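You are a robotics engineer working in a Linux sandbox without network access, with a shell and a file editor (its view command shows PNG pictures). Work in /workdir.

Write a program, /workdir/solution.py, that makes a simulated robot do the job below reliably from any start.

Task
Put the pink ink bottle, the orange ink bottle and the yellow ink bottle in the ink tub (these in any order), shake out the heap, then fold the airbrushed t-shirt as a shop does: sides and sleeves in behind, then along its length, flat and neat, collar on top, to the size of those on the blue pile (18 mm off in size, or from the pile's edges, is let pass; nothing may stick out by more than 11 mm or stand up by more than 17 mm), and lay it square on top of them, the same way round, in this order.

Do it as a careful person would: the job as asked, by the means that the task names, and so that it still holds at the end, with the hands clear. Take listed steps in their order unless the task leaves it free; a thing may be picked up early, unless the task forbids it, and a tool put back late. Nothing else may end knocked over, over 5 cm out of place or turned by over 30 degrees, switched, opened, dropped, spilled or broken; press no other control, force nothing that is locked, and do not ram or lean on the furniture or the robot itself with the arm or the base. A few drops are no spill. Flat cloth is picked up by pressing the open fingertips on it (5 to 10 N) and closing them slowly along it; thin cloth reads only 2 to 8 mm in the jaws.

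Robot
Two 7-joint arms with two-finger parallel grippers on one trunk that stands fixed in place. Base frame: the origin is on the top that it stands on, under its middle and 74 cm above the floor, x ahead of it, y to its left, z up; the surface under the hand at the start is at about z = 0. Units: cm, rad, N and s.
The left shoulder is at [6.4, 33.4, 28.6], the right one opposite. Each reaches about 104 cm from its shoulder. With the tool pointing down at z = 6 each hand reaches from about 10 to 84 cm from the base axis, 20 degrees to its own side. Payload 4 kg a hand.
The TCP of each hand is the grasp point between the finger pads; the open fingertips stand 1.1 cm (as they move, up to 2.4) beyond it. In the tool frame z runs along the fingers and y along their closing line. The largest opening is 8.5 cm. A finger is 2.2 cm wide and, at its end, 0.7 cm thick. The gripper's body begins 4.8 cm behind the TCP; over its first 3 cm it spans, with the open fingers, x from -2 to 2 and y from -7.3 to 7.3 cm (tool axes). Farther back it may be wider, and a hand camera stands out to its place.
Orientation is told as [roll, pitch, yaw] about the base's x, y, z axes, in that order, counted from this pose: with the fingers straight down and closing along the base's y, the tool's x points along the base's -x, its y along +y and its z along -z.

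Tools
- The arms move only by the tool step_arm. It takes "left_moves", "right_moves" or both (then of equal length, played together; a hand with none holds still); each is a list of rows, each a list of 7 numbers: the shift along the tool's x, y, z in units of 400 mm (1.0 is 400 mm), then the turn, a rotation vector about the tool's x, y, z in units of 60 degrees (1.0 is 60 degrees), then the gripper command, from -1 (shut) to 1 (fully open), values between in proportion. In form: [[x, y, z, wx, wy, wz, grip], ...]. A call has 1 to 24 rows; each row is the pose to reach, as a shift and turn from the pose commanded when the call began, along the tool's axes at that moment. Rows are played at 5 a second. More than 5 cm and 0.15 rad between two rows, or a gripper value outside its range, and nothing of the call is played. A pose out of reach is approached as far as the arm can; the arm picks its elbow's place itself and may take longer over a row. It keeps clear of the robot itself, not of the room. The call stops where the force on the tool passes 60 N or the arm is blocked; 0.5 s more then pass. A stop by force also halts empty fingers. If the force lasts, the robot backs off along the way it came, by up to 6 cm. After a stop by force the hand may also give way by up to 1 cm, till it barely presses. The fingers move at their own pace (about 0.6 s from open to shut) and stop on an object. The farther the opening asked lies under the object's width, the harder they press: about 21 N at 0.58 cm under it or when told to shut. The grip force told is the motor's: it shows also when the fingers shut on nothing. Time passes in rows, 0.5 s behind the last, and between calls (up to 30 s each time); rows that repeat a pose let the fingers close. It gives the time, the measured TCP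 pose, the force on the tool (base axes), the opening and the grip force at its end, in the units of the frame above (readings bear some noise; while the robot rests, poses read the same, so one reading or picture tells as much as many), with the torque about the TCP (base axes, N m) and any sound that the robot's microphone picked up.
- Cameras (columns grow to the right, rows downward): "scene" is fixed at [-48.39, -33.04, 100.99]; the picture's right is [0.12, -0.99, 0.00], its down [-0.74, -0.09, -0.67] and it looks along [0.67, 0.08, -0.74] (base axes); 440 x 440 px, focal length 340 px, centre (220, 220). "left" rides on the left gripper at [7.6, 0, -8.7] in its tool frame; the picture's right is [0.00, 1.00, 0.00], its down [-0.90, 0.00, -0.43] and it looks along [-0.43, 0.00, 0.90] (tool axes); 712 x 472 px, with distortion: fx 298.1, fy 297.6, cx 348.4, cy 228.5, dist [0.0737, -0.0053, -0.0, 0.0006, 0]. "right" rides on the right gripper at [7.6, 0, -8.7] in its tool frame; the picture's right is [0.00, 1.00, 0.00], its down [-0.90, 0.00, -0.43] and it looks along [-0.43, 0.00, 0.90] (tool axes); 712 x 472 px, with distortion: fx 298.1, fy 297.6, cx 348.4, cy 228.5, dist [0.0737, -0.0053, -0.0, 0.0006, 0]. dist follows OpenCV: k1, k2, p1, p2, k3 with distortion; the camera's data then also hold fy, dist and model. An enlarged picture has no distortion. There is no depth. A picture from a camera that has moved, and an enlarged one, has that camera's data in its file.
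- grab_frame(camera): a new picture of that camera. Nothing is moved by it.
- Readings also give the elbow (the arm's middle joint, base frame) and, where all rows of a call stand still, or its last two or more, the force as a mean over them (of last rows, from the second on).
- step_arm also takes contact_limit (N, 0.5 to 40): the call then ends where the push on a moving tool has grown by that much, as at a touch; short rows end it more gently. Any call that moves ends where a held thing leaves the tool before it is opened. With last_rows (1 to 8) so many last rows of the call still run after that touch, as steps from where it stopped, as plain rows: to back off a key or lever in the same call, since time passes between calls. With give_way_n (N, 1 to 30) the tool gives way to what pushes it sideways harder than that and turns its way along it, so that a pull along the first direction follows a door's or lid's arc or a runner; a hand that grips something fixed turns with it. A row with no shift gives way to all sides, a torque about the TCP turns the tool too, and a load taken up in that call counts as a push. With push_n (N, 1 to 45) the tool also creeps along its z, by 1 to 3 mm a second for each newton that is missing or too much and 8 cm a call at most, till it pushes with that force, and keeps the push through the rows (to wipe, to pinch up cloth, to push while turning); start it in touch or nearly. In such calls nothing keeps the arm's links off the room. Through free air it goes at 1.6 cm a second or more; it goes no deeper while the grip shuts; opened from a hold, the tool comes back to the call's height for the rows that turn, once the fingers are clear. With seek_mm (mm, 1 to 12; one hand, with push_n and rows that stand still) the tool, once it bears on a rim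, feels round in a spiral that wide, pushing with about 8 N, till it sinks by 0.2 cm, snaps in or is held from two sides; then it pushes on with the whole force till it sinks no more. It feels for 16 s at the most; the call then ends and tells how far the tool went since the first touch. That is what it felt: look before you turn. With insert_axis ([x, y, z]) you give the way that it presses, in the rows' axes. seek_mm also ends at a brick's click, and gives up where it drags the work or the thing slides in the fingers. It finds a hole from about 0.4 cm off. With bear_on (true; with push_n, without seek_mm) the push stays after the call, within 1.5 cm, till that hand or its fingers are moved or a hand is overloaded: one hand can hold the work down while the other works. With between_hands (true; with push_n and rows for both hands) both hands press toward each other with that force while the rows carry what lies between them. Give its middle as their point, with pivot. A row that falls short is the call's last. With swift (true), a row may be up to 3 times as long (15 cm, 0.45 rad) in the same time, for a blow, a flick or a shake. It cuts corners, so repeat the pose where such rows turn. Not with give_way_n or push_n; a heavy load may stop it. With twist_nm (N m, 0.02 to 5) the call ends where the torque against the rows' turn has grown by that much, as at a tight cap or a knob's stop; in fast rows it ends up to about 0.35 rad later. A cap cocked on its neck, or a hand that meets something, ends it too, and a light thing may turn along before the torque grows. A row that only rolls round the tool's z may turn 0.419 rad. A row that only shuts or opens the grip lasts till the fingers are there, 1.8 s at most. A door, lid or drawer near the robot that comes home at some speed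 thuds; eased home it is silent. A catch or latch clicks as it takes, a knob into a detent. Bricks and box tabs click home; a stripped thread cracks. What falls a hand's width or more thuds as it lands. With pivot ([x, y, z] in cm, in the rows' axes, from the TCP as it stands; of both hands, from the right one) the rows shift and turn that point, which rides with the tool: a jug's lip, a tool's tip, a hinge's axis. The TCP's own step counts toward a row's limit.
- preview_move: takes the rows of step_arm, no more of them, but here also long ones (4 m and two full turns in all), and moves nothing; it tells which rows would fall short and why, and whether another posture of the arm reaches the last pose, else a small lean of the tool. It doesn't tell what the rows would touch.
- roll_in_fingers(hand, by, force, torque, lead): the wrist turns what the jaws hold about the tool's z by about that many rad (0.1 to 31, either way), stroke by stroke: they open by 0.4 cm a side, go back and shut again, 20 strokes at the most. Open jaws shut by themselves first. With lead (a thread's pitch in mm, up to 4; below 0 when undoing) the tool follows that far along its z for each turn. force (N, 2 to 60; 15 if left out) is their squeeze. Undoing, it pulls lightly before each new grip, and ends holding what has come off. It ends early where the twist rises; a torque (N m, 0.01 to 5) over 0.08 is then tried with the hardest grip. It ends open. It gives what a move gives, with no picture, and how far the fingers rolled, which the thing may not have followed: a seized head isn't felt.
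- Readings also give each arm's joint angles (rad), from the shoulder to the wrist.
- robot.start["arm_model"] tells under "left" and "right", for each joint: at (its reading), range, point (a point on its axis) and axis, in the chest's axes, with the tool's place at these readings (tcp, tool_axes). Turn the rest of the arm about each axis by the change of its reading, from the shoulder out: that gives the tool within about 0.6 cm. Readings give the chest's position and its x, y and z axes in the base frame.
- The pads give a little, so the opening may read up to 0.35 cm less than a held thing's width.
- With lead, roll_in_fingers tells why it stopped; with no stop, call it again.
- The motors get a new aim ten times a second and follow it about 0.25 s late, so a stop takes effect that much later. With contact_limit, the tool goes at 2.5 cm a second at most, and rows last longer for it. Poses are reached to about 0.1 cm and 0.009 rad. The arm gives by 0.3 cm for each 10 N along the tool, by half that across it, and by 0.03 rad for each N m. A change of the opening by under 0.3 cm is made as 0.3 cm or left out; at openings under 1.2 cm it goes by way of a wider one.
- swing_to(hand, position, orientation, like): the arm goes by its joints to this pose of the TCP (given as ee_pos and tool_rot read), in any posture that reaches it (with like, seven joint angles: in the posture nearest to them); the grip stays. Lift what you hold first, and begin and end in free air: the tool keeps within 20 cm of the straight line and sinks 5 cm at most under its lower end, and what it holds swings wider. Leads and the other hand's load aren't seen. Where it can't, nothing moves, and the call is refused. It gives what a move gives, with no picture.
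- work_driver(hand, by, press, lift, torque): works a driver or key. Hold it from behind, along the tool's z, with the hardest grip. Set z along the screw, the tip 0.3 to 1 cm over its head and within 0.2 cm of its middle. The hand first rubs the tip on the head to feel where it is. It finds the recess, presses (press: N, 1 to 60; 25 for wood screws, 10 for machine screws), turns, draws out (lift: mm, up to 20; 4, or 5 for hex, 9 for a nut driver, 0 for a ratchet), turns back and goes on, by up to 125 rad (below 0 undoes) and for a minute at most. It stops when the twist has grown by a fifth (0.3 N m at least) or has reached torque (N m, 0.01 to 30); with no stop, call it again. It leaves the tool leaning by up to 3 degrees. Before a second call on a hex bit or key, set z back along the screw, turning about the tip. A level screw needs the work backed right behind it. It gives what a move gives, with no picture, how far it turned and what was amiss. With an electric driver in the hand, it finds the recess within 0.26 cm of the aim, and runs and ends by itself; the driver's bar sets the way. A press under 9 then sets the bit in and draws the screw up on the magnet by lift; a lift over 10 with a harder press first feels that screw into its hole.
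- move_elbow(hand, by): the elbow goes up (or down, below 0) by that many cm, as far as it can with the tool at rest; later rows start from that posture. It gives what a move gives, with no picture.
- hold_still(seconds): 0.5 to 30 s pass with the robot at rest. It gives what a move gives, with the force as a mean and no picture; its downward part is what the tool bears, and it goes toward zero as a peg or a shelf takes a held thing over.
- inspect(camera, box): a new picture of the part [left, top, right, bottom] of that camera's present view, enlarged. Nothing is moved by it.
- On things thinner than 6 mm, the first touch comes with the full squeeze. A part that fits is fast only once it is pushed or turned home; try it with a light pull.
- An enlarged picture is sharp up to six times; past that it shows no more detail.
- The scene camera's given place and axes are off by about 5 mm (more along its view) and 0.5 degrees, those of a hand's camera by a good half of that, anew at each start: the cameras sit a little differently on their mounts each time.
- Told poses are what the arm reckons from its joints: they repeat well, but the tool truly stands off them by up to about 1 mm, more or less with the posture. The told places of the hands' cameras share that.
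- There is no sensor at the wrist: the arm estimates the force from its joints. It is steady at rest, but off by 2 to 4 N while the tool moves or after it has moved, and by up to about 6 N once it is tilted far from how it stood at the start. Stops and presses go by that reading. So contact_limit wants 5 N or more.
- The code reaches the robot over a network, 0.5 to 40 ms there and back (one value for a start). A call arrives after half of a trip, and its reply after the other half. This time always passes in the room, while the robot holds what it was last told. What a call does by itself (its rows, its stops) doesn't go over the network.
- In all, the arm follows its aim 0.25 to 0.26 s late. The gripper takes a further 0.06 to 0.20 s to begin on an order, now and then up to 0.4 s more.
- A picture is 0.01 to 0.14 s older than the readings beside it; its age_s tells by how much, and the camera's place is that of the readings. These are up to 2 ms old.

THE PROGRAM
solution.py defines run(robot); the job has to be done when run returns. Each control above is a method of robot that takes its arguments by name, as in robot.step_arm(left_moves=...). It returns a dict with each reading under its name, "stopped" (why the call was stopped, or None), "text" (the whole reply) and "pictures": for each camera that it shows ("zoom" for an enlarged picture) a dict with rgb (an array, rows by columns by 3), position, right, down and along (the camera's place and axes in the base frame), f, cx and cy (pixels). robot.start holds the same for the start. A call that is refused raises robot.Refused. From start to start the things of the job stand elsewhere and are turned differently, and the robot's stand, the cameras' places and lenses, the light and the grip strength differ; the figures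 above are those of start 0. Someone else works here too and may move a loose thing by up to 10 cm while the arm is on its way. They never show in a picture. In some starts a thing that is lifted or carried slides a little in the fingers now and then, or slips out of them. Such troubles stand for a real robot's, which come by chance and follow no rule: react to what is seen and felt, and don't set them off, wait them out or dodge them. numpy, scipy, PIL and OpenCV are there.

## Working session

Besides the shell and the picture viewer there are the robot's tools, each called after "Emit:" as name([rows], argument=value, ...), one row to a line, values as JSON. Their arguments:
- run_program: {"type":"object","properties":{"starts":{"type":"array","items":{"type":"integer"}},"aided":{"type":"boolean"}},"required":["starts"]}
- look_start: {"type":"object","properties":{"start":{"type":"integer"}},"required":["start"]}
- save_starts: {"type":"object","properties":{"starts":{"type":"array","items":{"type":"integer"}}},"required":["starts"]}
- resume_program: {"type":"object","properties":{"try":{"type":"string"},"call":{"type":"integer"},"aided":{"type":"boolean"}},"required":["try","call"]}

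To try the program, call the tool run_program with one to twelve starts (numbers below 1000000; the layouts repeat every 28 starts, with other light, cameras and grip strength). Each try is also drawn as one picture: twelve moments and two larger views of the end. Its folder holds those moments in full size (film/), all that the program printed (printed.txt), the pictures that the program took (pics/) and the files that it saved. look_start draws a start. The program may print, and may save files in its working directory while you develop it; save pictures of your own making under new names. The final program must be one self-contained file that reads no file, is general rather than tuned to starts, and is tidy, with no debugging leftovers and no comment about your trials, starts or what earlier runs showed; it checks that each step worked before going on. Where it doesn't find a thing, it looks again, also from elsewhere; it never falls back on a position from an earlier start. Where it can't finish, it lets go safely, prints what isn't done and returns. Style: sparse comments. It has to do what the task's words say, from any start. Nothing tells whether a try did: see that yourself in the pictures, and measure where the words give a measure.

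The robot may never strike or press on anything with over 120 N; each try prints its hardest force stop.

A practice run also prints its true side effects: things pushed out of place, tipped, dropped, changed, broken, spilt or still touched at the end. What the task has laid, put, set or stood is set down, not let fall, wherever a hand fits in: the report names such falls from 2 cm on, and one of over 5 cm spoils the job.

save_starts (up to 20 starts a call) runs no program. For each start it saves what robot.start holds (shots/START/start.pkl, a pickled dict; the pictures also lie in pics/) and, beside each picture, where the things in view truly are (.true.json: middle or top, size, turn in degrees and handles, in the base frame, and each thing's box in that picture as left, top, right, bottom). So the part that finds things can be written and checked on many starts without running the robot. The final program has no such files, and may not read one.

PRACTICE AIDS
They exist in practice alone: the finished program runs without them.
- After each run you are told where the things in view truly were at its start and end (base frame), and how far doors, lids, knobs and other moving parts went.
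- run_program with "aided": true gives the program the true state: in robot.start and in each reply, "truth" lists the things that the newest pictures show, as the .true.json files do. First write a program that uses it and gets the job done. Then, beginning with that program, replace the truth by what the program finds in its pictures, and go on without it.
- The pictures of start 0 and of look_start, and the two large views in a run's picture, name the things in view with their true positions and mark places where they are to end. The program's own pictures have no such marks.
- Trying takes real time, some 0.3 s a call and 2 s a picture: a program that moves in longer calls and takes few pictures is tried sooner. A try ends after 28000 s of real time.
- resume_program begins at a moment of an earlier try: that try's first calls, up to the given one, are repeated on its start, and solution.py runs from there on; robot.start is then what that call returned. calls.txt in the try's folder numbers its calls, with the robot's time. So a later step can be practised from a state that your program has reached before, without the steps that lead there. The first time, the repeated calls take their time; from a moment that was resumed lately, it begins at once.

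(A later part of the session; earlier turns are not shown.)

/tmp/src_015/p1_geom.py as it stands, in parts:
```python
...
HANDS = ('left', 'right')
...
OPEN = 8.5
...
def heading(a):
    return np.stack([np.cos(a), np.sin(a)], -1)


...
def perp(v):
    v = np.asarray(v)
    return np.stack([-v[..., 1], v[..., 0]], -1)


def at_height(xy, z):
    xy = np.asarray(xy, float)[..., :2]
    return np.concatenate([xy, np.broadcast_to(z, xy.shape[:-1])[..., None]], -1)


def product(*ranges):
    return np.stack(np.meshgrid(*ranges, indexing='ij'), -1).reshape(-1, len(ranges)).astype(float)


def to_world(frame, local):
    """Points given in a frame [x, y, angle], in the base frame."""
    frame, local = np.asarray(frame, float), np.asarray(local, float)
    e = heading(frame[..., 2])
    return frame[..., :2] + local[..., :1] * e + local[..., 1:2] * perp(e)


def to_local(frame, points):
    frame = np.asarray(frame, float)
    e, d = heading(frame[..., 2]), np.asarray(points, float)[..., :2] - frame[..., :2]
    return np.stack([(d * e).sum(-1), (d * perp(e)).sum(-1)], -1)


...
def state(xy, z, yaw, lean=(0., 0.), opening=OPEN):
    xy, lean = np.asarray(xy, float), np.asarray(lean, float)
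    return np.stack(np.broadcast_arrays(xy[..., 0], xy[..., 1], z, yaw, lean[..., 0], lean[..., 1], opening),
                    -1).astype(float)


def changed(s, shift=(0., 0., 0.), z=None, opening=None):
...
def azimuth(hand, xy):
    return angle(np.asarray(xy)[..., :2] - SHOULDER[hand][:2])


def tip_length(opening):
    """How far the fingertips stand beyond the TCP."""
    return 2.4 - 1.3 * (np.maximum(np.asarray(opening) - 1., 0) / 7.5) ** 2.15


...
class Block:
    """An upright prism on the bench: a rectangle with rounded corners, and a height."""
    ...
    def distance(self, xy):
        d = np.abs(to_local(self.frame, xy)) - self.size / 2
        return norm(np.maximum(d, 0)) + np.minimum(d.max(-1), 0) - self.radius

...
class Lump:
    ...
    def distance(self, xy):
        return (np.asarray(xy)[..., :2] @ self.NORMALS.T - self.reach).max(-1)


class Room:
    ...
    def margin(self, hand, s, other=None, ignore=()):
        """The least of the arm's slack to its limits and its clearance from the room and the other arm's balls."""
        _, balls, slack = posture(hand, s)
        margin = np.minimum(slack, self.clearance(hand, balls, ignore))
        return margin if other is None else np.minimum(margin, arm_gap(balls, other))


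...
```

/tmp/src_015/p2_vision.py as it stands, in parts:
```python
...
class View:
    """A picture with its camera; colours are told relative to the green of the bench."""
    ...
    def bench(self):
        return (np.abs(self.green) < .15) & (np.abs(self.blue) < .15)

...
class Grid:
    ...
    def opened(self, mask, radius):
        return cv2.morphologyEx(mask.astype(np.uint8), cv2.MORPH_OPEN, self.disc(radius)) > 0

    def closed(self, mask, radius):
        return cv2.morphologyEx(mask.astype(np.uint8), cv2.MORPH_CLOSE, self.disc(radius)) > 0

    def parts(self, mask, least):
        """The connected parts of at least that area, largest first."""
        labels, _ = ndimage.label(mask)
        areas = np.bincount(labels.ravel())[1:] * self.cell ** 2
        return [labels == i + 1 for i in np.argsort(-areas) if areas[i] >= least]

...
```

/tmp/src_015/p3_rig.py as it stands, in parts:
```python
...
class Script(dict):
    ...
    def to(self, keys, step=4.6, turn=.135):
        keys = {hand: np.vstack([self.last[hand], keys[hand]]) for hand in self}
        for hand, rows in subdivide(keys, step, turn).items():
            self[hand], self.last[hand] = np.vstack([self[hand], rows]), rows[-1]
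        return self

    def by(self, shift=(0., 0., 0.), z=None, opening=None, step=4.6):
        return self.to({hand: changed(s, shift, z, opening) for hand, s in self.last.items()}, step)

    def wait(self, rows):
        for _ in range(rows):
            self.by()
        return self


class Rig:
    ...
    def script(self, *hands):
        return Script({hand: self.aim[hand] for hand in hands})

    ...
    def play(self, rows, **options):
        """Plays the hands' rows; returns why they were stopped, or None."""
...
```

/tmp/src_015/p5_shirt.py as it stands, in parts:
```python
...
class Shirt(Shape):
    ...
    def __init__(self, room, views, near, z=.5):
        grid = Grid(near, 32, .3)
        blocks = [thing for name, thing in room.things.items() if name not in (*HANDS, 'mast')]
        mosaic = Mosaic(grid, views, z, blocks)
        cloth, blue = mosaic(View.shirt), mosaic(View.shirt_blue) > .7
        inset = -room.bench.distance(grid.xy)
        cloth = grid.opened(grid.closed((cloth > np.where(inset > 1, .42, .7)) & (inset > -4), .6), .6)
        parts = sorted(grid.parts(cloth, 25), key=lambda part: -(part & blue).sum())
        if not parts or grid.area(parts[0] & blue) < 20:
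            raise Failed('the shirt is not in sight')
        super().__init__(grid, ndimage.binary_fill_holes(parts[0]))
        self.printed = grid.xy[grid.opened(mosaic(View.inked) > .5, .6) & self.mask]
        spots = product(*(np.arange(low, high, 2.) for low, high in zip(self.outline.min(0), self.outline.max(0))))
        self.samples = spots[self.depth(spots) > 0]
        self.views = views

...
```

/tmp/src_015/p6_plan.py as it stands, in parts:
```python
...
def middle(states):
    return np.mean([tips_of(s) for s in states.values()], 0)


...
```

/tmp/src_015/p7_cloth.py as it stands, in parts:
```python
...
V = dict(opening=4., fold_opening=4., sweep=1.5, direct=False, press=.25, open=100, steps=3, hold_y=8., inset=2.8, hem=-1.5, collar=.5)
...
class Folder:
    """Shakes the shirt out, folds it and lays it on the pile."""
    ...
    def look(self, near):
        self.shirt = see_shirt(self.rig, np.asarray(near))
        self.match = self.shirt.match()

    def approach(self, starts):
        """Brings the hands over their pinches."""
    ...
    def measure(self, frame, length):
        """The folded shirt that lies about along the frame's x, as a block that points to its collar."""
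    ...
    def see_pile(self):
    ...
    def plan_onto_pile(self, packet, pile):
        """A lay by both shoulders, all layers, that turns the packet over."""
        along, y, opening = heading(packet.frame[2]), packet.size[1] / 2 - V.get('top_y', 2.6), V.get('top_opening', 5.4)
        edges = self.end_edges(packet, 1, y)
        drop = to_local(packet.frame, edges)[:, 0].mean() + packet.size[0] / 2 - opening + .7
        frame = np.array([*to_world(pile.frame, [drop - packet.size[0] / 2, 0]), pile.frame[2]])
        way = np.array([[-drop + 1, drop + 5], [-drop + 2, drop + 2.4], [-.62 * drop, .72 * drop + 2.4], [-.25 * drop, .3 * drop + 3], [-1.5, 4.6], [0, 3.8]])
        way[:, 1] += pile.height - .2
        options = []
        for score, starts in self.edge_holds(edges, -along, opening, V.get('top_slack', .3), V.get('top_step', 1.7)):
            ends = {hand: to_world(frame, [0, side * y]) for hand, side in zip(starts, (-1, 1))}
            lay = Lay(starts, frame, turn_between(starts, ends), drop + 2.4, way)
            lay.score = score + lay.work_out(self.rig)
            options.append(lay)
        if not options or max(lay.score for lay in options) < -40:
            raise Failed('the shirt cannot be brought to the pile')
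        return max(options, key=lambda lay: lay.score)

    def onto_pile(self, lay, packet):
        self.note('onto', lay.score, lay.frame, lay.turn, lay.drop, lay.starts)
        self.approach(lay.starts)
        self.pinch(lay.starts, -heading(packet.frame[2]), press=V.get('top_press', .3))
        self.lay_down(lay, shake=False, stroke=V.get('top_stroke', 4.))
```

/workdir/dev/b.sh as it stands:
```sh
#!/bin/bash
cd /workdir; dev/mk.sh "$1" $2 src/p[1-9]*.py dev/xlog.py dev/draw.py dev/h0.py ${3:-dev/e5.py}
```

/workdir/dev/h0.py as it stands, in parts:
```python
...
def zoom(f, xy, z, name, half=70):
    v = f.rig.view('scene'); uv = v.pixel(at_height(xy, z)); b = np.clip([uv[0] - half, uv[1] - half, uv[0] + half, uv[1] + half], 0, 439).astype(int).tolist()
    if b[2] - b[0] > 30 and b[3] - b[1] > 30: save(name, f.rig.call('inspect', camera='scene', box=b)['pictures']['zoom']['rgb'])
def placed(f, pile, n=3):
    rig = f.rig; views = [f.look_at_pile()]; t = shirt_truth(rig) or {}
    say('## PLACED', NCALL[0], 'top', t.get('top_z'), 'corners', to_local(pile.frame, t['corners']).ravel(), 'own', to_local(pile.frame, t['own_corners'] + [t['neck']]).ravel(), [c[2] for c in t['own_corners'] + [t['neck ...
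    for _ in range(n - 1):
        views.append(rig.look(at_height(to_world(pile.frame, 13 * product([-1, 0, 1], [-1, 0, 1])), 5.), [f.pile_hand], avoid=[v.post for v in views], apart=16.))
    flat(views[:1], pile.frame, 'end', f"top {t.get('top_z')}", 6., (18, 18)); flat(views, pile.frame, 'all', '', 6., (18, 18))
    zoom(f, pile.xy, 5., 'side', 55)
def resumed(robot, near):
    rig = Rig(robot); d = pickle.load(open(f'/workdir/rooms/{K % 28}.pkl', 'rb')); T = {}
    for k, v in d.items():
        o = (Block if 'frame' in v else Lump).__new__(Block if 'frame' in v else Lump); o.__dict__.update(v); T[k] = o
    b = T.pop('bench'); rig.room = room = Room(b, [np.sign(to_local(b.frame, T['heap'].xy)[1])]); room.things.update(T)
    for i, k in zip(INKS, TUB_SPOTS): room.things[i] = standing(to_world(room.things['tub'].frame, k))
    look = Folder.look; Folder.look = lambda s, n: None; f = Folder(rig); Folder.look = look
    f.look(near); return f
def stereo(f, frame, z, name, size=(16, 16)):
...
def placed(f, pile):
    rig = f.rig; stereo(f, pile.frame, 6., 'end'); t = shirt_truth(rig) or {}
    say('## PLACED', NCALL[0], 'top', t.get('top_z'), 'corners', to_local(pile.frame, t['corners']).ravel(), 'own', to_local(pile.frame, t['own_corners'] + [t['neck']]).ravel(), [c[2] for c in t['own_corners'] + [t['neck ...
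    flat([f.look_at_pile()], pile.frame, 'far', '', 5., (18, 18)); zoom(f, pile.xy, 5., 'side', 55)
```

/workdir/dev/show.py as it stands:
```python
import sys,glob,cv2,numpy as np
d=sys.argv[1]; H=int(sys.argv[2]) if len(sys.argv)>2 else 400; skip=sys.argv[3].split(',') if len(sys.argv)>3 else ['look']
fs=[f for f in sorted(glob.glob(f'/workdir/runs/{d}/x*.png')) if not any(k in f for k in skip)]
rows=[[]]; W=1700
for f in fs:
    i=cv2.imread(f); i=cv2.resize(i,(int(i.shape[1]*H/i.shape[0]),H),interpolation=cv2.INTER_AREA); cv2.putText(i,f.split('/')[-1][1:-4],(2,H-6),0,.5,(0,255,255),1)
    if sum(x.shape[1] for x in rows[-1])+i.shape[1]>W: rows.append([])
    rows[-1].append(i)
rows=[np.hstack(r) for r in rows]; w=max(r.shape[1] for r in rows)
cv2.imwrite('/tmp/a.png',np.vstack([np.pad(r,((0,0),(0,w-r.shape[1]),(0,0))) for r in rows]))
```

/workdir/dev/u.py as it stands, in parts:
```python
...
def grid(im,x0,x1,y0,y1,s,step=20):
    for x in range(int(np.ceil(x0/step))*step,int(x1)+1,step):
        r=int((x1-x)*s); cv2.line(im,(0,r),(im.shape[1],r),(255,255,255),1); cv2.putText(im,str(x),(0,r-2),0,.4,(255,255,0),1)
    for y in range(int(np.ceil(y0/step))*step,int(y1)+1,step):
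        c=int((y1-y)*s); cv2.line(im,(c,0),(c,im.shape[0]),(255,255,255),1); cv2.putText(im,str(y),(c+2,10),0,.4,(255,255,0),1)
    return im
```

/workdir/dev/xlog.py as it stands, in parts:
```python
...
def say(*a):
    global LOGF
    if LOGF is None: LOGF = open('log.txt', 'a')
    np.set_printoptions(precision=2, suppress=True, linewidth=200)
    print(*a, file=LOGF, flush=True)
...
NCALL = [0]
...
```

```bash
cd /workdir; python dev/show.py 015_start24 420; cat runs/015_start24/log.txt | cut -c1-230 | tail -50
```

```text
[18 t=632.7 R=102] step 2  |l [53.1, 10.76, 16.64] F[0.7, 2.6, 0.4] w8.53 
[19 t=632.7 R=103] grab  {'camera': 'left'} 
[20 t=633.7 R=105] step 2  |l [49.13, 8.61, 16.4] F[0.2, 1.0, 1.4] w8.53 
[21 t=633.7 R=106] grab  {'camera': 'left'} 
[22 t=639.8 R=114] step 24  |l [48.35, 10.85, 10.55] F[-0.8, 1.3, -0.7] w6.91 
[23 t=642.4 R=118] swin  {'hand': 'left'} |l [48.4, 10.8, 10.57] F[-0.2, 1.7, 0.3] w6.91 
[24 t=645.6 R=122] step 10  |r [55.56, -2.51, 10.58] F[-0.5, -2.2, -1.4] w6.91 
[25 t=647.5 R=124] swin  {'hand': 'right'} |r [55.55, -2.5, 10.65] F[0.4, 0.3, -0.2] w6.91 
[26 t=649.4 R=139] step 7  |l [48.3, 10.81, 2.59] F[-0.5, 2.4, 4.0] w6.98 |r [55.51, -2.37, 2.73] F[1.6, -2.5, 4.8] w6.95 
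[27 t=651.8 R=169] step 9  |l [35.9, -0.55, 2.57] F[2.1, 2.8, 4.2] w6.98 |r [43.05, -13.82, 2.64] F[2.8, 1.9, 3.9] w6.98 
[28 t=652.8 R=179] step 2  |l [35.73, -0.59, 11.47] F[-0.6, 0.5, 0.0] w8.53 |r [42.93, -13.98, 11.47] F[1.2, -1.7, -0.8] w8.53 
[29 t=655.5 R=182] step 8  |l [34.47, 34.59, 21.18] F[0.3, 0.0, -0.7] w8.53 
[30 t=656.8 R=184] step 3  |l [34.32, 44.51, 23.59] F[-0.6, 0.3, -1.3] w8.53 STOP stopped in row 3 (left hand): the arm was blocked (upper arm on something outside); the commanded pose is now 
[31 t=658.8 R=186] step 7  |r [29.62, -8.72, 38.0] F[1.5, -1.3, 0.3] w8.53 
[32 t=658.8 R=188] grab  {'camera': 'right'} 
[33 t=658.8 R=189] grab  {'camera': 'scene'} 
## LOOK 3 call 33 area 548 score 45 print 0 frame [ 35.73 -15.38   0.47] {'own_corners': [[56.2, -5.3, 0.6], [51.0, 6.0, 1.2], [46.8, -6.1, 2.4], [47.4, -5.9, 0.7]], 'neck': [54.1, 0.0, 0.2], 'lies_open': 0.3, 'top_z': 3.7, 'size'
## R=189 measured [43.97 -4.69  0.5 ] [24.26 23.21] taper -0.3494117647058793 out 0.396370356673609
[34 t=661.3 R=192] step 6  |r [40.09, -0.3, 16.94] F[1.7, -0.6, 0.1] w8.53 
[35 t=661.3 R=193] grab  {'camera': 'right'} 
[36 t=662.4 R=195] step 2  |r [38.96, -4.59, 16.72] F[1.8, -2.0, -0.7] w8.53 
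[37 t=662.4 R=196] grab  {'camera': 'right'} 
[38 t=663.4 R=197] step 2  |r [37.79, -8.89, 16.34] F[2.9, -1.0, 0.8] w8.53 
[39 t=663.4 R=199] grab  {'camera': 'right'} 
## R=200 onto 3.1173665072649963 [60.55 38.37  2.51] -1.0816590032897606 21.1100931215819 {'left': array([48.66,  8.31,  2.96, -0.77, -0.22, -0.23,  5.4 ]), 'right': array([56.57, -8.1 ,  2.96, -1.07, -0.28, -0.15,  5.4 ])}
[40 t=666.1 R=203] step 2  |l [36.49, 38.9, 21.8] F[-0.6, 1.8, 0.2] w8.03 
[41 t=669.7 R=206] swin  {'hand': 'left'} |l [36.54, 38.95, 21.75] F[-0.4, 0.1, 0.6] w8.03 
[42 t=673.0 R=211] step 11  |l [48.69, 8.23, 12.08] F[1.2, 1.6, 1.9] w5.36 
[43 t=675.0 R=213] step 7  |r [56.62, -8.1, 11.99] F[0.5, -0.6, -1.8] w5.4 
[44 t=676.9 R=220] step 3  |l [48.56, 8.26, 4.22] F[0.2, 2.4, 1.4] w5.36 |r [56.5, -8.09, 4.16] F[0.2, 0.0, -1.0] w5.4 
[45 t=680.1 R=256] step 11  |l [47.36, 6.51, 2.78] F[4.1, 5.4, 14.2] w0.72 |r [54.82, -9.21, 2.87] F[5.0, 2.5, 13.0] w0.97 
[46 t=680.9 R=265] step 1  |l [46.83, 6.55, 3.8] F[2.7, 0.3, 3.4] w0.5 |r [54.34, -9.32, 3.73] F[2.0, 1.0, 0.3] w0.79 
[47 t=685.4 R=316] step 19  |l [79.0, 35.07, 28.81] F[-1.3, -0.6, -2.0] w0.43 |r [68.76, 19.52, 28.81] F[2.1, -1.7, -1.6] w0.68 
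[48 t=685.4 R=317] grab  {'camera': 'scene'} 
[49 t=685.4 R=319] insp  {'camera': 'scene', 'box': [261, 276, 401, 416]} 
[50 t=688.2 R=354] step 10  |l [65.36, 45.52, 8.03] F[-2.6, -0.4, 2.1] w0.47 |r [55.15, 29.93, 8.08] F[3.8, -1.7, 2.9] w0.68 
[51 t=692.1 R=388] step 10  |l [60.25, 48.45, 16.67] F[0.6, 0.4, -0.2] w8.53 |r [49.9, 33.48, 16.5] F[1.4, -2.5, 0.6] w8.53 
[52 t=696.8 R=394] step 17  |r [40.04, -33.06, 37.81] F[1.3, -1.4, 0.3] w8.53 
[53 t=700.0 R=399] swin  {'hand': 'right'} |r [39.99, -33.0, 37.84] F[1.4, -2.3, 1.0] w8.53 
[54 t=702.6 R=402] step 6  |l [66.88, 39.83, 21.24] F[-0.1, -0.1, 0.1] w8.53 
[55 t=702.6 R=404] grab  {'camera': 'left'} 
[56 t=703.8 R=405] step 2  |l [62.79, 38.16, 20.86] F[1.5, 1.2, 0.4] w8.53 
[57 t=703.8 R=407] grab  {'camera': 'left'} 
[58 t=704.8 R=409] step 2  |l [58.67, 36.33, 20.45] F[0.3, 1.8, 1.0] w8.53 
[59 t=704.8 R=410] grab  {'camera': 'left'} 
## PLACED 59 top 7.8 corners [ -9.93  11.43  -9.95 -11.03  11.15  -9.7   12.78  10.22] own [11.5   6.05  9.77 -5.63 -1.39  1.81 -0.44  0.52  8.88  0.66] [6.1, 6.1, 4.9, 5.9, 4.8] 5.5 [([66.2, 34.1, 3.1], 56.0), ([64.5, 34.0, 1.0],
[60 t=707.6 R=414] step 9  |l [57.97, 33.03, 38.02] F[2.3, 2.1, -0.8] w8.53 
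[61 t=707.6 R=415] grab  {'camera': 'left'} 
[62 t=707.6 R=417] grab  {'camera': 'scene'} 
[63 t=707.6 R=417] insp  {'camera': 'scene', 'box': [273, 287, 383, 397]} 
```

View /tmp/a.png

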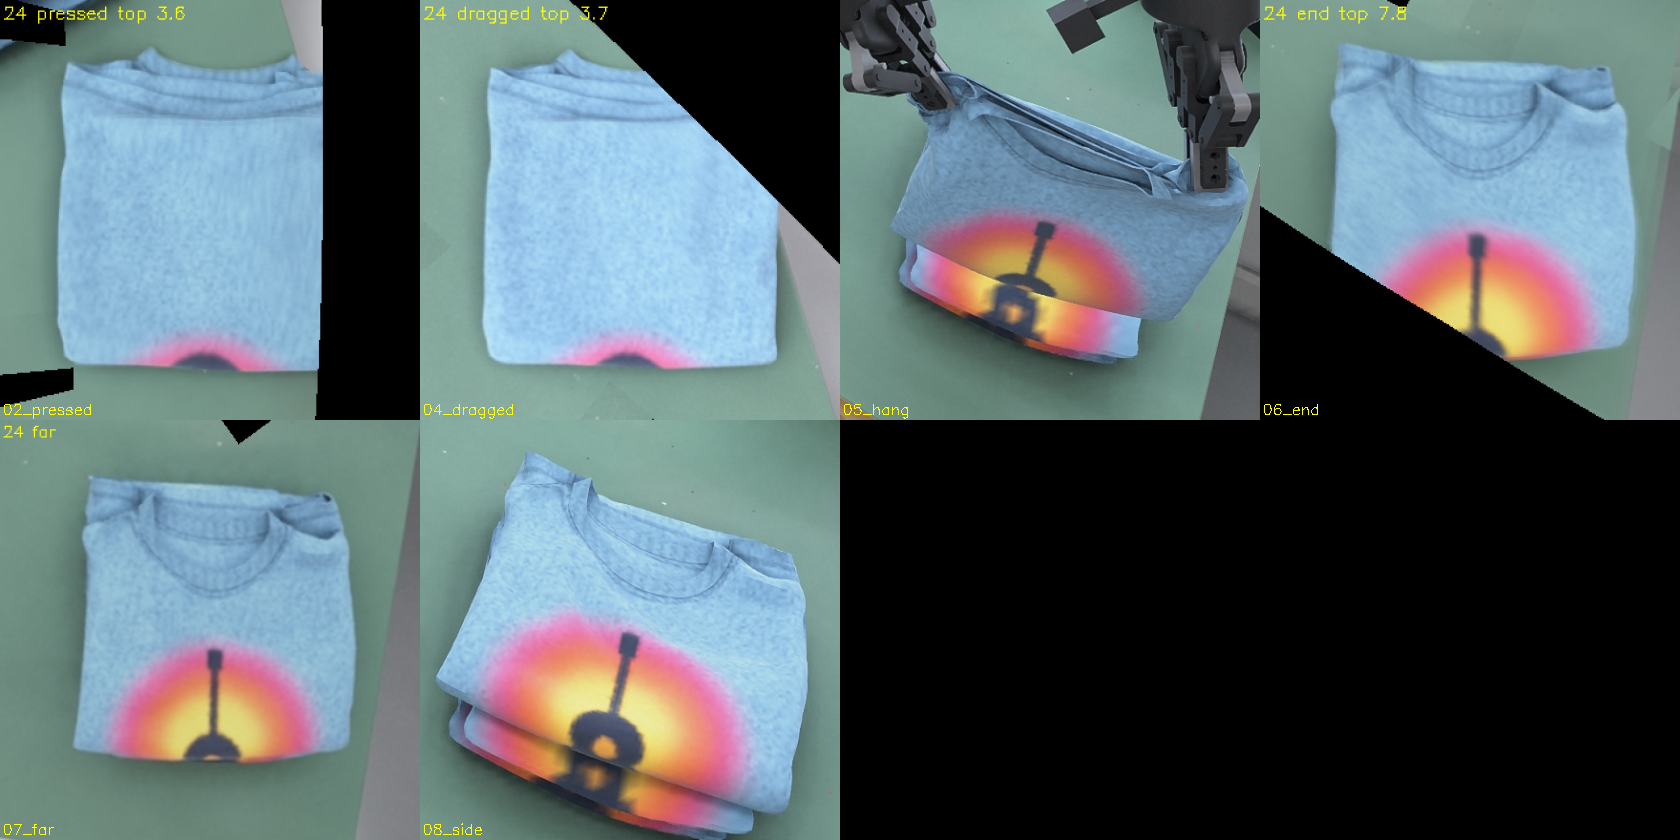

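```bash
cd /workdir; cat dev/e6.py | head -60; python - <<'E'
import re
p='src/p7_cloth.py'; s=open(p).read()
s=s.replace("""        way = np.array([[-drop + 1, drop + 5], [-drop + 2, drop + 2.4], [-.62 * drop, .72 * drop + 2.4], [-.25 * drop, .3 * drop + 3], [-1.5, 4.6], [0, 3.8]])
""","""        back = V.get('top_back', 2.)
        turns = np.array([.3, .6, .9, 1.2, 1.42])
        way = np.column_stack([-drop - back + (drop + back) * np.sin(turns), 3.2 + (drop - .5) * np.cos(turns)])
        way = np.vstack([[-drop - back, drop + 5], [-drop - back, drop + 2.8], way, [0, 3.8]])
""")
open(p,'w').write(s)
E
cat > dev/e10.py <<'E'
def _hang2(self):
    a = self.rig.aim; zoom(self, middle(a), max(a['left'][2], a['right'][2]) - 10, 'hang', 70)
Folder.hanging = _hang2
def dragged(s, f0, f1, n=6):
    frames = np.linspace(f0, f1, n); k = np.repeat(s[None], n, 0); turn = frames[:, 2] - f0[2]
    k[:, :2] = to_world(frames, to_local(f0, s[:2])); k[:, 3] += turn; k[:, 4:6] = to_world(at_height(np.zeros((n, 2)), turn), s[4:6]); return k
def one_drag(f, f0, f1, z, push=None, opening=8., hands=HANDS):
    rig = f.rig; opts = []
    for hand in hands:
        for yaw, lean in product(azimuth(hand, f0[:2]) + np.arange(-2.4, 2.5, .3), np.arange(-.45, .5, .15)):
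            L = lean * heading(yaw); s = state(f0[:2] - tip_length(opening) * L, z + tip_length(opening) * np.cos(lean) + .9 * abs(np.sin(lean)), yaw, L, opening)
            k = dragged(s, f0, f1); opts.append((min(rig.room.margin(hand, k, ignore=('pile',)).min(), 5) - 7 * abs(lean) - .3 * abs(k[3, 3] - azimuth(hand, s)), hand, k))
    sc, hand, k = max(opts, key=lambda o: o[0]); say('drag', sc, hand, k[0], k[-1])
    f.approach({hand: k[0]}); rig.play(rig.script(hand).to({hand: changed(k[0], (0, 0, 1.6))}).by((0, 0, -1.6), step=.5).wait(1))
    if push:
        rig.play(rig.script(hand).wait(6), push_n=push); k[:, 2] = rig.aim[hand][2] - .03 * push
    rig.play(rig.script(hand).to({hand: k}, 1.5, .1)); rig.play(rig.script(hand).by((0, 0, 9), opening=OPEN))
def run(robot):
    try:
        V.update(top_opening=4.2, top_y=2., top_step=1.6, top_press=.3, top_stroke=3.)
        frame = np.array([45.93, -.48, .58]); f = resumed(robot, to_world(frame, product([-5, 28], [-14, 14]))); rig = f.rig
        packet = f.measure(frame, 24.)
        pile = f.see_pile(); f.room.things['pile'] = Block(pile.frame, pile.size - 8, pile.height)
        goal = packet.frame + [*(-17 * heading(packet.frame[2] + .25)), .7]
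        one_drag(f, packet.frame, goal, 1.)
        frame = np.array([*to_world(goal, [-12, 0]), goal[2]]); f.look(to_world(frame, product([-5, 28], [-14, 14]))); packet = f.measure(frame, 24.); stereo(f, packet.frame, 2., 'dragged')
        say('## CP', NCALL[0], goal, packet.frame)
        f.onto_pile(f.plan_onto_pile(packet, pile), packet); placed(f, pile); say('## CP', NCALL[0])
        goal = pile.frame + [*(-6 * perp(heading(pile.frame[2]))), 0]
        one_drag(f, pile.frame, goal, 5.6, 12); placed(f, Block(goal, pile.size, pile.height))
    except Exception as e:
        say(traceback.format_exc()); print('error', repr(e)[:150])
E
dev/b.sh 24 9999 dev/e10.py
```

```text
import os, re
K = int(re.search(r'start(\d+)', os.getcwd()).group(1)); NP = [0]
def piles(rig): return [(t['centre'], t['yaw']) for t in truth(rig, 'folded t-shirt')]
def run(robot):
    rig = Rig(robot)
    try:
        look_round(rig); room = rig.room
        dump('room', {k: v.__dict__ for k, v in [*rig.room.things.items(), ('bench', rig.room.bench)]})
        if not LIMIT: return
        reach = Reach(room); pile = room.things['pile']
        hand = max(HANDS, key=lambda hand: reach.of(hand, pile.corners()).min())
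        def see():
            pile = room.things['pile']
            v = rig.look(at_height(to_world(pile.frame, 15 * product([-1, 0, 1], [-1, 0, 1])), 3.), [hand])
            room.things['pile'] = pile = find_pile([v], pile.xy)[0]; say('## PILE', pile.frame, pile.size, piles(rig)); return pile
        mode = STARTS.index(K) % 3
        pile = see(); d = perp(heading(pile.frame[2])); d = d * np.sign(d @ (room.bench.xy - pile.xy))
        for d in (d, -d):
            best = None
            for flip in (0, np.pi):
                xy = pile.xy - d * (pile.size[1] / 2 + 4.5 if mode < 2 else 0); az = azimuth(hand, xy)
                s = state(xy, 1.9 if mode < 2 else 6., az + wrap(angle(d) + flip - az), d * .35 * (mode == 1))
                m = room.margin(hand, np.array([s, changed(s, 20 * d)]), ignore=('pile',)).min()
                if best is None or m > best[0]: best = m, s
            s = best[1]; say('## PUSH', mode, best)
            rig.travel(hand, changed(s, z=14)); rig.settle(hand); rig.play(rig.script(hand).to({hand: s}))
            if mode == 2: rig.play(rig.script(hand).wait(6), push_n=12); rig.aim[hand][2] -= .3
            for _ in range(3): rig.play(rig.script(hand).by(d * (5 + 3.4 / 3 * (mode < 2)), step=1.))
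            rig.play(rig.script(hand).by(-d * (mode < 2)).by(z=14))
            pile.frame[:2] += 15 * d; pile = see()
    except Exception as e:
        say(traceback.format_exc()); print('error', repr(e)[:150])
2194 solution.py
```

Emit:
resume_program(try="013_start24", call=260, aided=true)

```text
start 24: the program ran to its end; ended at 642 s after 22 calls; force stops 0; side effects: none; picture: runs/016_start24/film.png
truly, at the start (base frame, cm): pink ink bottle middle [28.6, -13.3, 5.0], turned 35.0 degrees; ink tub inside top [13.2, -17.6, 0.4], turned 52.0 degrees; orange ink bottle middle [25.0, -8.2, 5.0], turned 24.0 degrees; yellow ink bottle middle [16.5, -1.3, 5.0], turned 59.0 degrees; airbrushed t-shirt middle [42.4, 62.4, 3.2], its own corners (two of the hem, then the upper outer ends) [[43.8, 68.4, 0.2], [41.0, 61.3, 0.1], [32.4, 57.2, 0.8], [35.9, 66.1, 1.3]], the middle of its top edge [31.6, 56.9, 0.4], 19% lying open; folded t-shirt middle [66.2, 34.1, 3.1], turned 56.0 degrees; folded t-shirt middle [64.5, 34.0, 1.0], turned 54.0 degrees
truly, at the end (base frame, cm): pink ink bottle middle [17.4, -16.5, 5.4], turned 23.0 degrees; yellow ink bottle middle [13.3, -21.6, 5.4], turned 96.0 degrees; airbrushed t-shirt middle [47.4, -4.7, 1.1], its own corners (two of the hem, then the upper outer ends) [[59.2, -2.5, 0.7], [54.2, 5.8, 1.3], [50.8, -6.7, 1.9], [51.0, -5.2, 0.7]], the middle of its top edge [57.7, 2.0, 0.2], 29% lying open; ink tub middle [13.2, -17.6, 2.3], turned 52.0 degrees; folded t-shirt middle [66.2, 34.1, 3.1], turned 56.0 degrees; folded t-shirt middle [64.5, 34.0, 1.0], turned 54.0 degrees
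error Failed('the shirt is out of shape')
```

```bash
cd /workdir; python dev/show.py 016_start24 420 zzz; cat runs/016_start24/log.txt | cut -c1-230 | tail -32
```

```text
[5 t=611.7 R=24] grab  {'camera': 'left'} 
drag 4.9639999999999995 left [63.02 10.22  2.28 -0.68 -0.    0.    8.  ] [50.5  -1.28  2.28  0.02 -0.   -0.    8.  ]
[6 t=616.1 R=30] step 9  |r [48.28, -24.49, 26.06] F[1.0, -1.5, -0.1] w8.53 
[7 t=619.1 R=34] step 8  |l [63.02, 10.29, 11.43] F[-0.1, 1.8, -0.2] w8.21 
[8 t=621.8 R=54] step 7  |l [63.0, 10.17, 2.25] F[-0.1, 1.5, 2.1] w8.21 
[9 t=625.6 R=98] step 16  |l [50.45, -1.3, 2.31] F[0.6, 1.5, 1.9] w7.78 
[10 t=627.3 R=110] step 2  |l [50.51, -1.22, 11.22] F[0.5, 0.7, 0.0] w8.53 
[11 t=630.5 R=115] step 10  |l [39.31, 39.76, 25.93] F[0.4, 1.7, -0.5] w8.53 
[12 t=633.6 R=119] step 8  |r [48.65, 10.62, 26.12] F[2.3, -1.0, 0.7] w8.53 
[13 t=633.6 R=120] grab  {'camera': 'right'} 
[14 t=633.6 R=121] grab  {'camera': 'scene'} 
[15 t=637.1 R=126] step 8  |r [29.22, 3.2, 38.01] F[0.9, -1.2, 1.6] w8.53 
[16 t=637.1 R=127] grab  {'camera': 'right'} 
## LOOK 2 call 16 area 535 score 44 print 0 frame [46.83  8.51 -1.04] {'own_corners': [[59.2, -2.5, 0.7], [54.2, 5.8, 1.3], [50.8, -6.7, 1.9], [51.0, -5.2, 0.7]], 'neck': [57.7, 2.0, 0.2], 'lies_open': 0.29, 'top_z': 4.2, 'size': 
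## R=128 measured [47.77 -3.1   0.99] [26.74 22.72] taper -13.923529411764688 out 2.4676172527828353
[17 t=639.6 R=131] step 6  |r [41.47, -0.98, 16.66] F[0.4, -1.3, 0.1] w8.53 
[18 t=639.6 R=132] grab  {'camera': 'right'} 
[19 t=640.6 R=134] step 2  |r [42.84, -5.17, 16.54] F[0.2, -0.9, -1.9] w8.53 
[20 t=640.6 R=135] grab  {'camera': 'right'} 
[21 t=641.6 R=136] step 2  |r [44.28, -9.44, 16.46] F[1.1, 0.3, 0.2] w8.53 
[22 t=641.6 R=138] grab  {'camera': 'right'} 
## CP 22 [50.5  -1.28  1.19] [47.77 -3.1   0.99]
Traceback (most recent call last):
  File "solution.py", line 2189, in run
    f.onto_pile(f.plan_onto_pile(packet, pile), packet); placed(f, pile); say('## CP', NCALL[0])
                ~~~~~~~~~~~~~~~~^^^^^^^^^^^^^^
  File "solution.py", line 2032, in plan_onto_pile
    edges = self.end_edges(packet, 1, y)
  File "solution.py", line 2016, in end_edges
    raise Failed('the shirt is out of shape')
<run_path>.Failed: the shirt is out of shape
```

View /tmp/a.png

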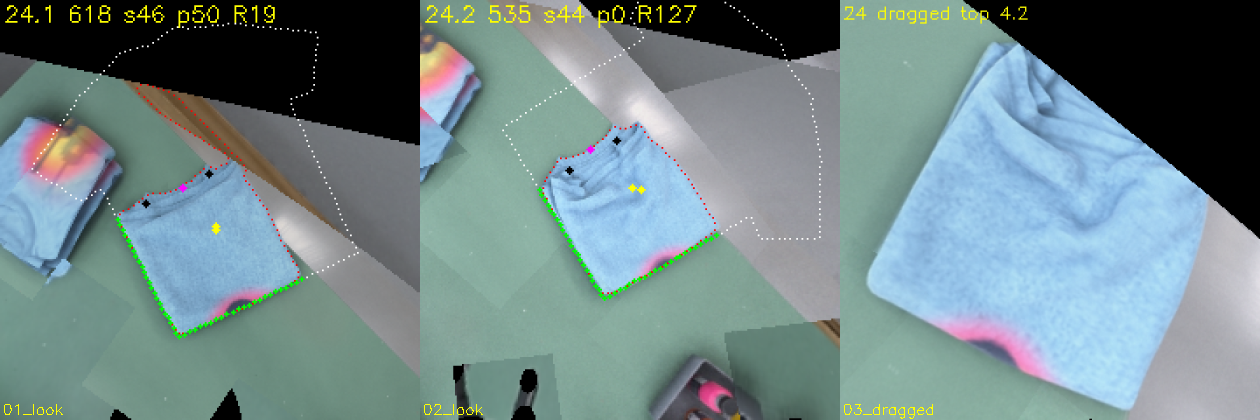

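```bash
cd /workdir; python - <<'E'
p='src/p5_shirt.py'; s=open(p).read()
old=s[s.index("        cloth, blue = mosaic(View.shirt)"):s.index("        parts = sorted(grid.parts(cloth, 25)")]
new="""        blue, inset = mosaic(View.shirt_blue), -room.bench.distance(grid.xy)
        cloth = np.where(inset > 1, mosaic(View.shirt) > .42, (blue > .7) & (inset > -4))
        cloth, blue = grid.opened(grid.closed(cloth, .6), .6), blue > .7
"""
s=s.replace(old,new); open(p,'w').write(s)
p='dev/e10.py'; s=open(p).read()
s=s.replace("one_drag(f, packet.frame, goal, 1.)","goal[:2] += 4 * perp(heading(packet.frame[2])); one_drag(f, packet.frame, goal, 1., 8)")
s=s.replace("say('## CP', NCALL[0], goal, packet.frame)","say('## CP', NCALL[0], goal, packet.frame); assert abs(packet.frame[2] - goal[2]) < .15")
open(p,'w').write(s)
E
dev/b.sh 24 9999 dev/e10.py
```

```text
2194 solution.py
```

Emit:
resume_program(try="013_start24", call=260, aided=true)

```text
start 24: the program ran to its end; ended at 696 s after 62 calls; force stops 0; side effects: none; picture: runs/017_start24/film.png
truly, at the start (base frame, cm): pink ink bottle middle [28.6, -13.3, 5.0], turned 35.0 degrees; ink tub inside top [13.2, -17.6, 0.4], turned 52.0 degrees; orange ink bottle middle [25.0, -8.2, 5.0], turned 24.0 degrees; yellow ink bottle middle [16.5, -1.3, 5.0], turned 59.0 degrees; airbrushed t-shirt middle [42.4, 62.4, 3.2], its own corners (two of the hem, then the upper outer ends) [[43.8, 68.4, 0.2], [41.0, 61.3, 0.1], [32.4, 57.2, 0.8], [35.9, 66.1, 1.3]], the middle of its top edge [31.6, 56.9, 0.4], 19% lying open; folded t-shirt middle [66.2, 34.1, 3.1], turned 56.0 degrees; folded t-shirt middle [64.5, 34.0, 1.0], turned 54.0 degrees
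truly, at the end (base frame, cm): pink ink bottle middle [17.4, -16.5, 5.4], turned 23.0 degrees; ink tub inside top [13.2, -17.6, 0.4], turned 52.0 degrees; orange ink bottle middle [11.6, -16.0, 5.4], turned 50.0 degrees; yellow ink bottle middle [13.3, -21.6, 5.4], turned 96.0 degrees; airbrushed t-shirt middle [65.4, 30.3, 4.4], its own corners (two of the hem, then the upper outer ends) [[55.6, 34.4, 8.0], [67.7, 51.6, 1.6], [63.9, 23.2, 1.7], [60.7, 23.8, 1.1]], the middle of its top edge [54.5, 25.1, 0.5], 36% lying open; folded t-shirt middle [66.2, 34.2, 3.1], turned 57.0 degrees; folded t-shirt middle [64.6, 34.1, 1.0], turned 54.0 degrees; ink tub middle [13.2, -17.6, 2.3], turned 52.0 degrees
```

```bash
cd /workdir; python dev/show.py 017_start24 420 zzz; cat runs/017_start24/log.txt | cut -c1-230 | tail -72
```

```text
[2 t=606.3 R=14] grab  {'camera': 'left'} 
[3 t=606.3 R=14] grab  {'camera': 'scene'} 
## LOOK 1 call 3 area 558 score 46 print 0 frame [47.67 -3.72  0.44] {'own_corners': [[68.5, 6.2, 0.7], [63.4, 17.1, 1.4], [59.0, 5.0, 2.4], [59.5, 5.2, 0.6]], 'neck': [66.2, 10.9, 0.2], 'lies_open': 0.29, 'top_z': 3.7, 'size': No
## R=15 measured [56.22  6.59  0.49] [24.49 23.67] taper -1.1364705882352664 out 0.21930670786674078
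[4 t=609.0 R=17] step 7  |l [58.02, 32.98, 38.04] F[-0.2, 1.1, -0.6] w8.53 
[5 t=609.0 R=19] grab  {'camera': 'left'} 
drag 4.9639999999999995 left [56.22  6.59  2.28 -0.78 -0.    0.    8.  ] [41.81 -1.4   2.28 -0.08 -0.    0.    8.  ]
[6 t=613.1 R=25] step 9  |r [48.34, -24.45, 26.07] F[1.1, 0.5, -0.4] w8.53 
[7 t=616.0 R=28] step 9  |l [56.25, 6.6, 11.21] F[1.4, 1.4, 1.5] w7.92 
[8 t=617.9 R=39] step 7  |l [56.26, 6.6, 2.25] F[-0.6, 1.6, 2.4] w7.96 
[9 t=619.7 R=54] step 6 {'push_n': 8} |l [56.28, 6.58, 1.9] F[-0.9, 1.9, 6.5] w8.03 
[10 t=623.4 R=97] step 16  |l [42.11, -1.31, 1.76] F[2.0, 3.3, 9.9] w8.21 
[11 t=624.8 R=106] step 2  |l [41.78, -1.3, 10.36] F[-0.4, 2.0, 0.7] w8.53 
[12 t=628.2 R=110] step 8  |l [65.74, 20.77, 25.84] F[-0.1, 1.4, 0.2] w8.53 
[13 t=630.9 R=114] step 7  |r [42.28, 4.11, 26.08] F[1.5, -2.3, -0.4] w8.53 
[14 t=630.9 R=115] grab  {'camera': 'right'} 
[15 t=630.9 R=116] grab  {'camera': 'scene'} 
[16 t=634.5 R=120] step 8  |r [34.17, -13.78, 26.06] F[2.5, -2.5, 0.2] w8.53 
[17 t=634.5 R=122] grab  {'camera': 'right'} 
## LOOK 2 call 17 area 539 score 45 print 0 frame [34.24  9.12 -0.44] {'own_corners': [[51.8, 6.8, 0.7], [41.5, 11.7, 1.4], [45.3, -0.2, 2.3], [45.5, 0.3, 0.7]], 'neck': [46.9, 8.7, 0.2], 'lies_open': 0.29, 'top_z': 3.5, 'size': N
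## R=122 measured [42.43 -0.74  1.14] [23.8  23.47] taper -0.9494117647058722 out 0.18280835850436006
[18 t=637.9 R=126] step 5  |r [36.81, 2.21, 16.86] F[1.0, -1.8, 0.4] w8.53 
[19 t=637.9 R=127] grab  {'camera': 'right'} 
[20 t=639.0 R=128] step 2  |r [37.4, -2.2, 16.67] F[1.4, -1.2, -0.9] w8.53 
[21 t=639.0 R=129] grab  {'camera': 'right'} 
[22 t=640.8 R=132] step 2  |r [38.02, -6.61, 16.25] F[0.5, -2.0, 0.5] w8.53 
[23 t=640.8 R=133] grab  {'camera': 'right'} 
## CP 23 [41.81 -1.4   1.19] [42.43 -0.74  1.14]
## R=134 onto 0.5746674334785724 [59.61 39.11  2.51] -1.796490847530268 22.05119272760976 {'left': array([37.41, 12.93,  3.21, -0.13,  0.1 , -0.4 ,  4.2 ]), 'right': array([55.29,  5.21,  3.21, -0.13,  0.1 , -0.4 ,  4.2 ])}
[24 t=644.4 R=138] step 8  |l [37.37, 12.98, 12.1] F[1.1, 3.1, 2.2] w4.21 
[25 t=646.9 R=141] swin  {'hand': 'left'} |l [37.43, 12.96, 12.13] F[1.3, 1.5, 0.4] w4.21 
[26 t=648.7 R=143] step 5  |r [55.3, 5.24, 12.26] F[0.6, -1.0, -0.1] w4.25 
[27 t=650.6 R=147] step 3  |l [37.45, 12.94, 4.48] F[0.9, 2.3, 2.6] w4.21 |r [55.28, 5.25, 4.37] F[0.9, -0.6, -0.3] w4.25 
[28 t=653.7 R=175] step 10  |l [37.16, 11.05, 2.7] F[0.1, 6.1, 20.2] w0.58 |r [55.12, 3.73, 2.76] F[0.6, 1.8, 9.6] w0.68 
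[29 t=654.9 R=188] step 1  |l [37.08, 10.99, 3.95] F[0.7, 1.9, 1.1] w0.43 |r [55.02, 3.38, 3.84] F[-0.1, 1.0, 0.4] w0.32 
[30 t=658.4 R=218] step 11  |l [48.16, 20.57, 29.27] F[0.7, 2.1, 0.1] w0.43 |r [60.12, 5.25, 29.11] F[1.1, -2.4, 0.1] w0.32 
[31 t=660.2 R=232] swin  {'hand': 'left'} |l [48.24, 20.51, 29.11] F[0.4, 1.3, -0.7] w0.4 
[32 t=663.4 R=265] step 13  |l [81.77, 33.99, 29.73] F[-0.5, 1.4, -1.6] w0.4 |r [70.11, 17.74, 29.79] F[2.2, -3.5, -0.9] w0.29 
[33 t=663.4 R=266] grab  {'camera': 'scene'} 
[34 t=663.4 R=268] insp  {'camera': 'scene', 'box': [260, 284, 400, 424]} 
[35 t=667.0 R=303] step 13  |l [65.11, 46.73, 7.92] F[0.7, 1.4, 0.1] w0.4 |r [53.63, 30.09, 7.93] F[1.7, -2.4, 1.3] w0.29 
[36 t=669.8 R=328] step 9  |l [60.75, 49.3, 16.6] F[-1.0, 0.9, 0.2] w8.53 |r [49.18, 32.62, 16.64] F[1.4, -2.9, -0.3] w8.53 
[37 t=674.4 R=335] step 16  |r [40.08, -33.07, 25.86] F[1.9, -2.3, -0.9] w8.53 
[38 t=676.3 R=337] step 6  |l [66.94, 39.76, 21.18] F[-0.3, 1.9, -1.3] w8.53 
[39 t=676.3 R=339] grab  {'camera': 'left'} 
[40 t=677.3 R=340] step 2  |l [62.87, 38.13, 20.85] F[-0.5, 0.8, 0.7] w8.53 
[41 t=677.3 R=341] grab  {'camera': 'left'} 
[42 t=678.4 R=343] step 2  |l [58.69, 36.38, 20.42] F[0.6, 1.9, 0.0] w8.53 
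[43 t=678.4 R=344] grab  {'camera': 'left'} 
## PLACED 43 top 9.1 corners [-12.93  13.98  -4.63  -7.96  10.52 -10.86   2.66  22.32] own [ 7.77 11.81 10.12 -6.93 -4.8  10.52 -1.38 13.28  4.44 16.69] [7.6, 5.9, 0.1, 0.7, 0.3] 4.2 [([66.2, 34.1, 3.1], 56.0), ([64.5, 34.0, 1.0],
[44 t=681.2 R=347] step 9  |l [58.03, 33.07, 38.0] F[1.7, 2.1, -2.1] w8.53 
[45 t=681.2 R=349] grab  {'camera': 'left'} 
[46 t=681.2 R=350] grab  {'camera': 'scene'} 
[47 t=681.2 R=351] insp  {'camera': 'scene', 'box': [273, 287, 383, 397]} 
## CP 47
drag 4.999999999999999 left [65.85 34.52  6.88  0.03 -0.   -0.    8.  ] [69.4  39.36  6.88  0.03 -0.   -0.    8.  ]
[48 t=683.7 R=354] step 6  |l [65.98, 34.55, 15.91] F[0.1, 2.1, 2.3] w8.06 
[49 t=685.6 R=365] step 7  |l [65.81, 34.52, 6.86] F[0.5, 0.3, -0.6] w8.06 
[50 t=687.9 R=387] step 6 {'push_n': 12} |l [65.95, 34.26, 5.68] F[-2.4, -0.9, 11.3] w8.28 
[51 t=689.6 R=426] step 6  |l [69.4, 38.92, 5.69] F[-4.6, -5.8, 14.2] w8.32 
[52 t=690.5 R=436] step 2  |l [69.22, 39.52, 13.57] F[-0.1, 2.2, 0.8] w8.53 
[53 t=691.8 R=443] step 3  |l [63.52, 43.32, 20.29] F[0.4, 2.4, -0.1] w8.53 
[54 t=691.8 R=445] grab  {'camera': 'left'} 
[55 t=693.0 R=446] step 2  |l [64.03, 38.85, 20.38] F[0.3, 1.5, 1.3] w8.53 
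[56 t=693.0 R=448] grab  {'camera': 'left'} 
[57 t=694.1 R=449] step 2  |l [64.42, 34.29, 20.45] F[-0.2, 1.6, 0.5] w8.53 
[58 t=694.1 R=450] grab  {'camera': 'left'} 
## PLACED 58 top 8.4 corners [-12.43  17.62  -6.3   -4.93   8.62  -8.86   1.91  25.79] own [ 8.19 12.17  8.62 -8.86 -5.13 16.28 -2.19 17.69  3.57 20.31] [8.0, 1.6, 1.7, 1.1, 0.5] 4.4 [([66.2, 34.2, 3.1], 57.0), ([64.6, 34.1, 1.0],
[59 t=696.1 R=453] step 5  |l [58.01, 32.97, 37.95] F[-0.2, 1.1, -0.5] w8.53 
[60 t=696.1 R=454] grab  {'camera': 'left'} 
[61 t=696.1 R=455] grab  {'camera': 'scene'} 
[62 t=696.1 R=456] insp  {'camera': 'scene', 'box': [296, 296, 406, 406]} 
```

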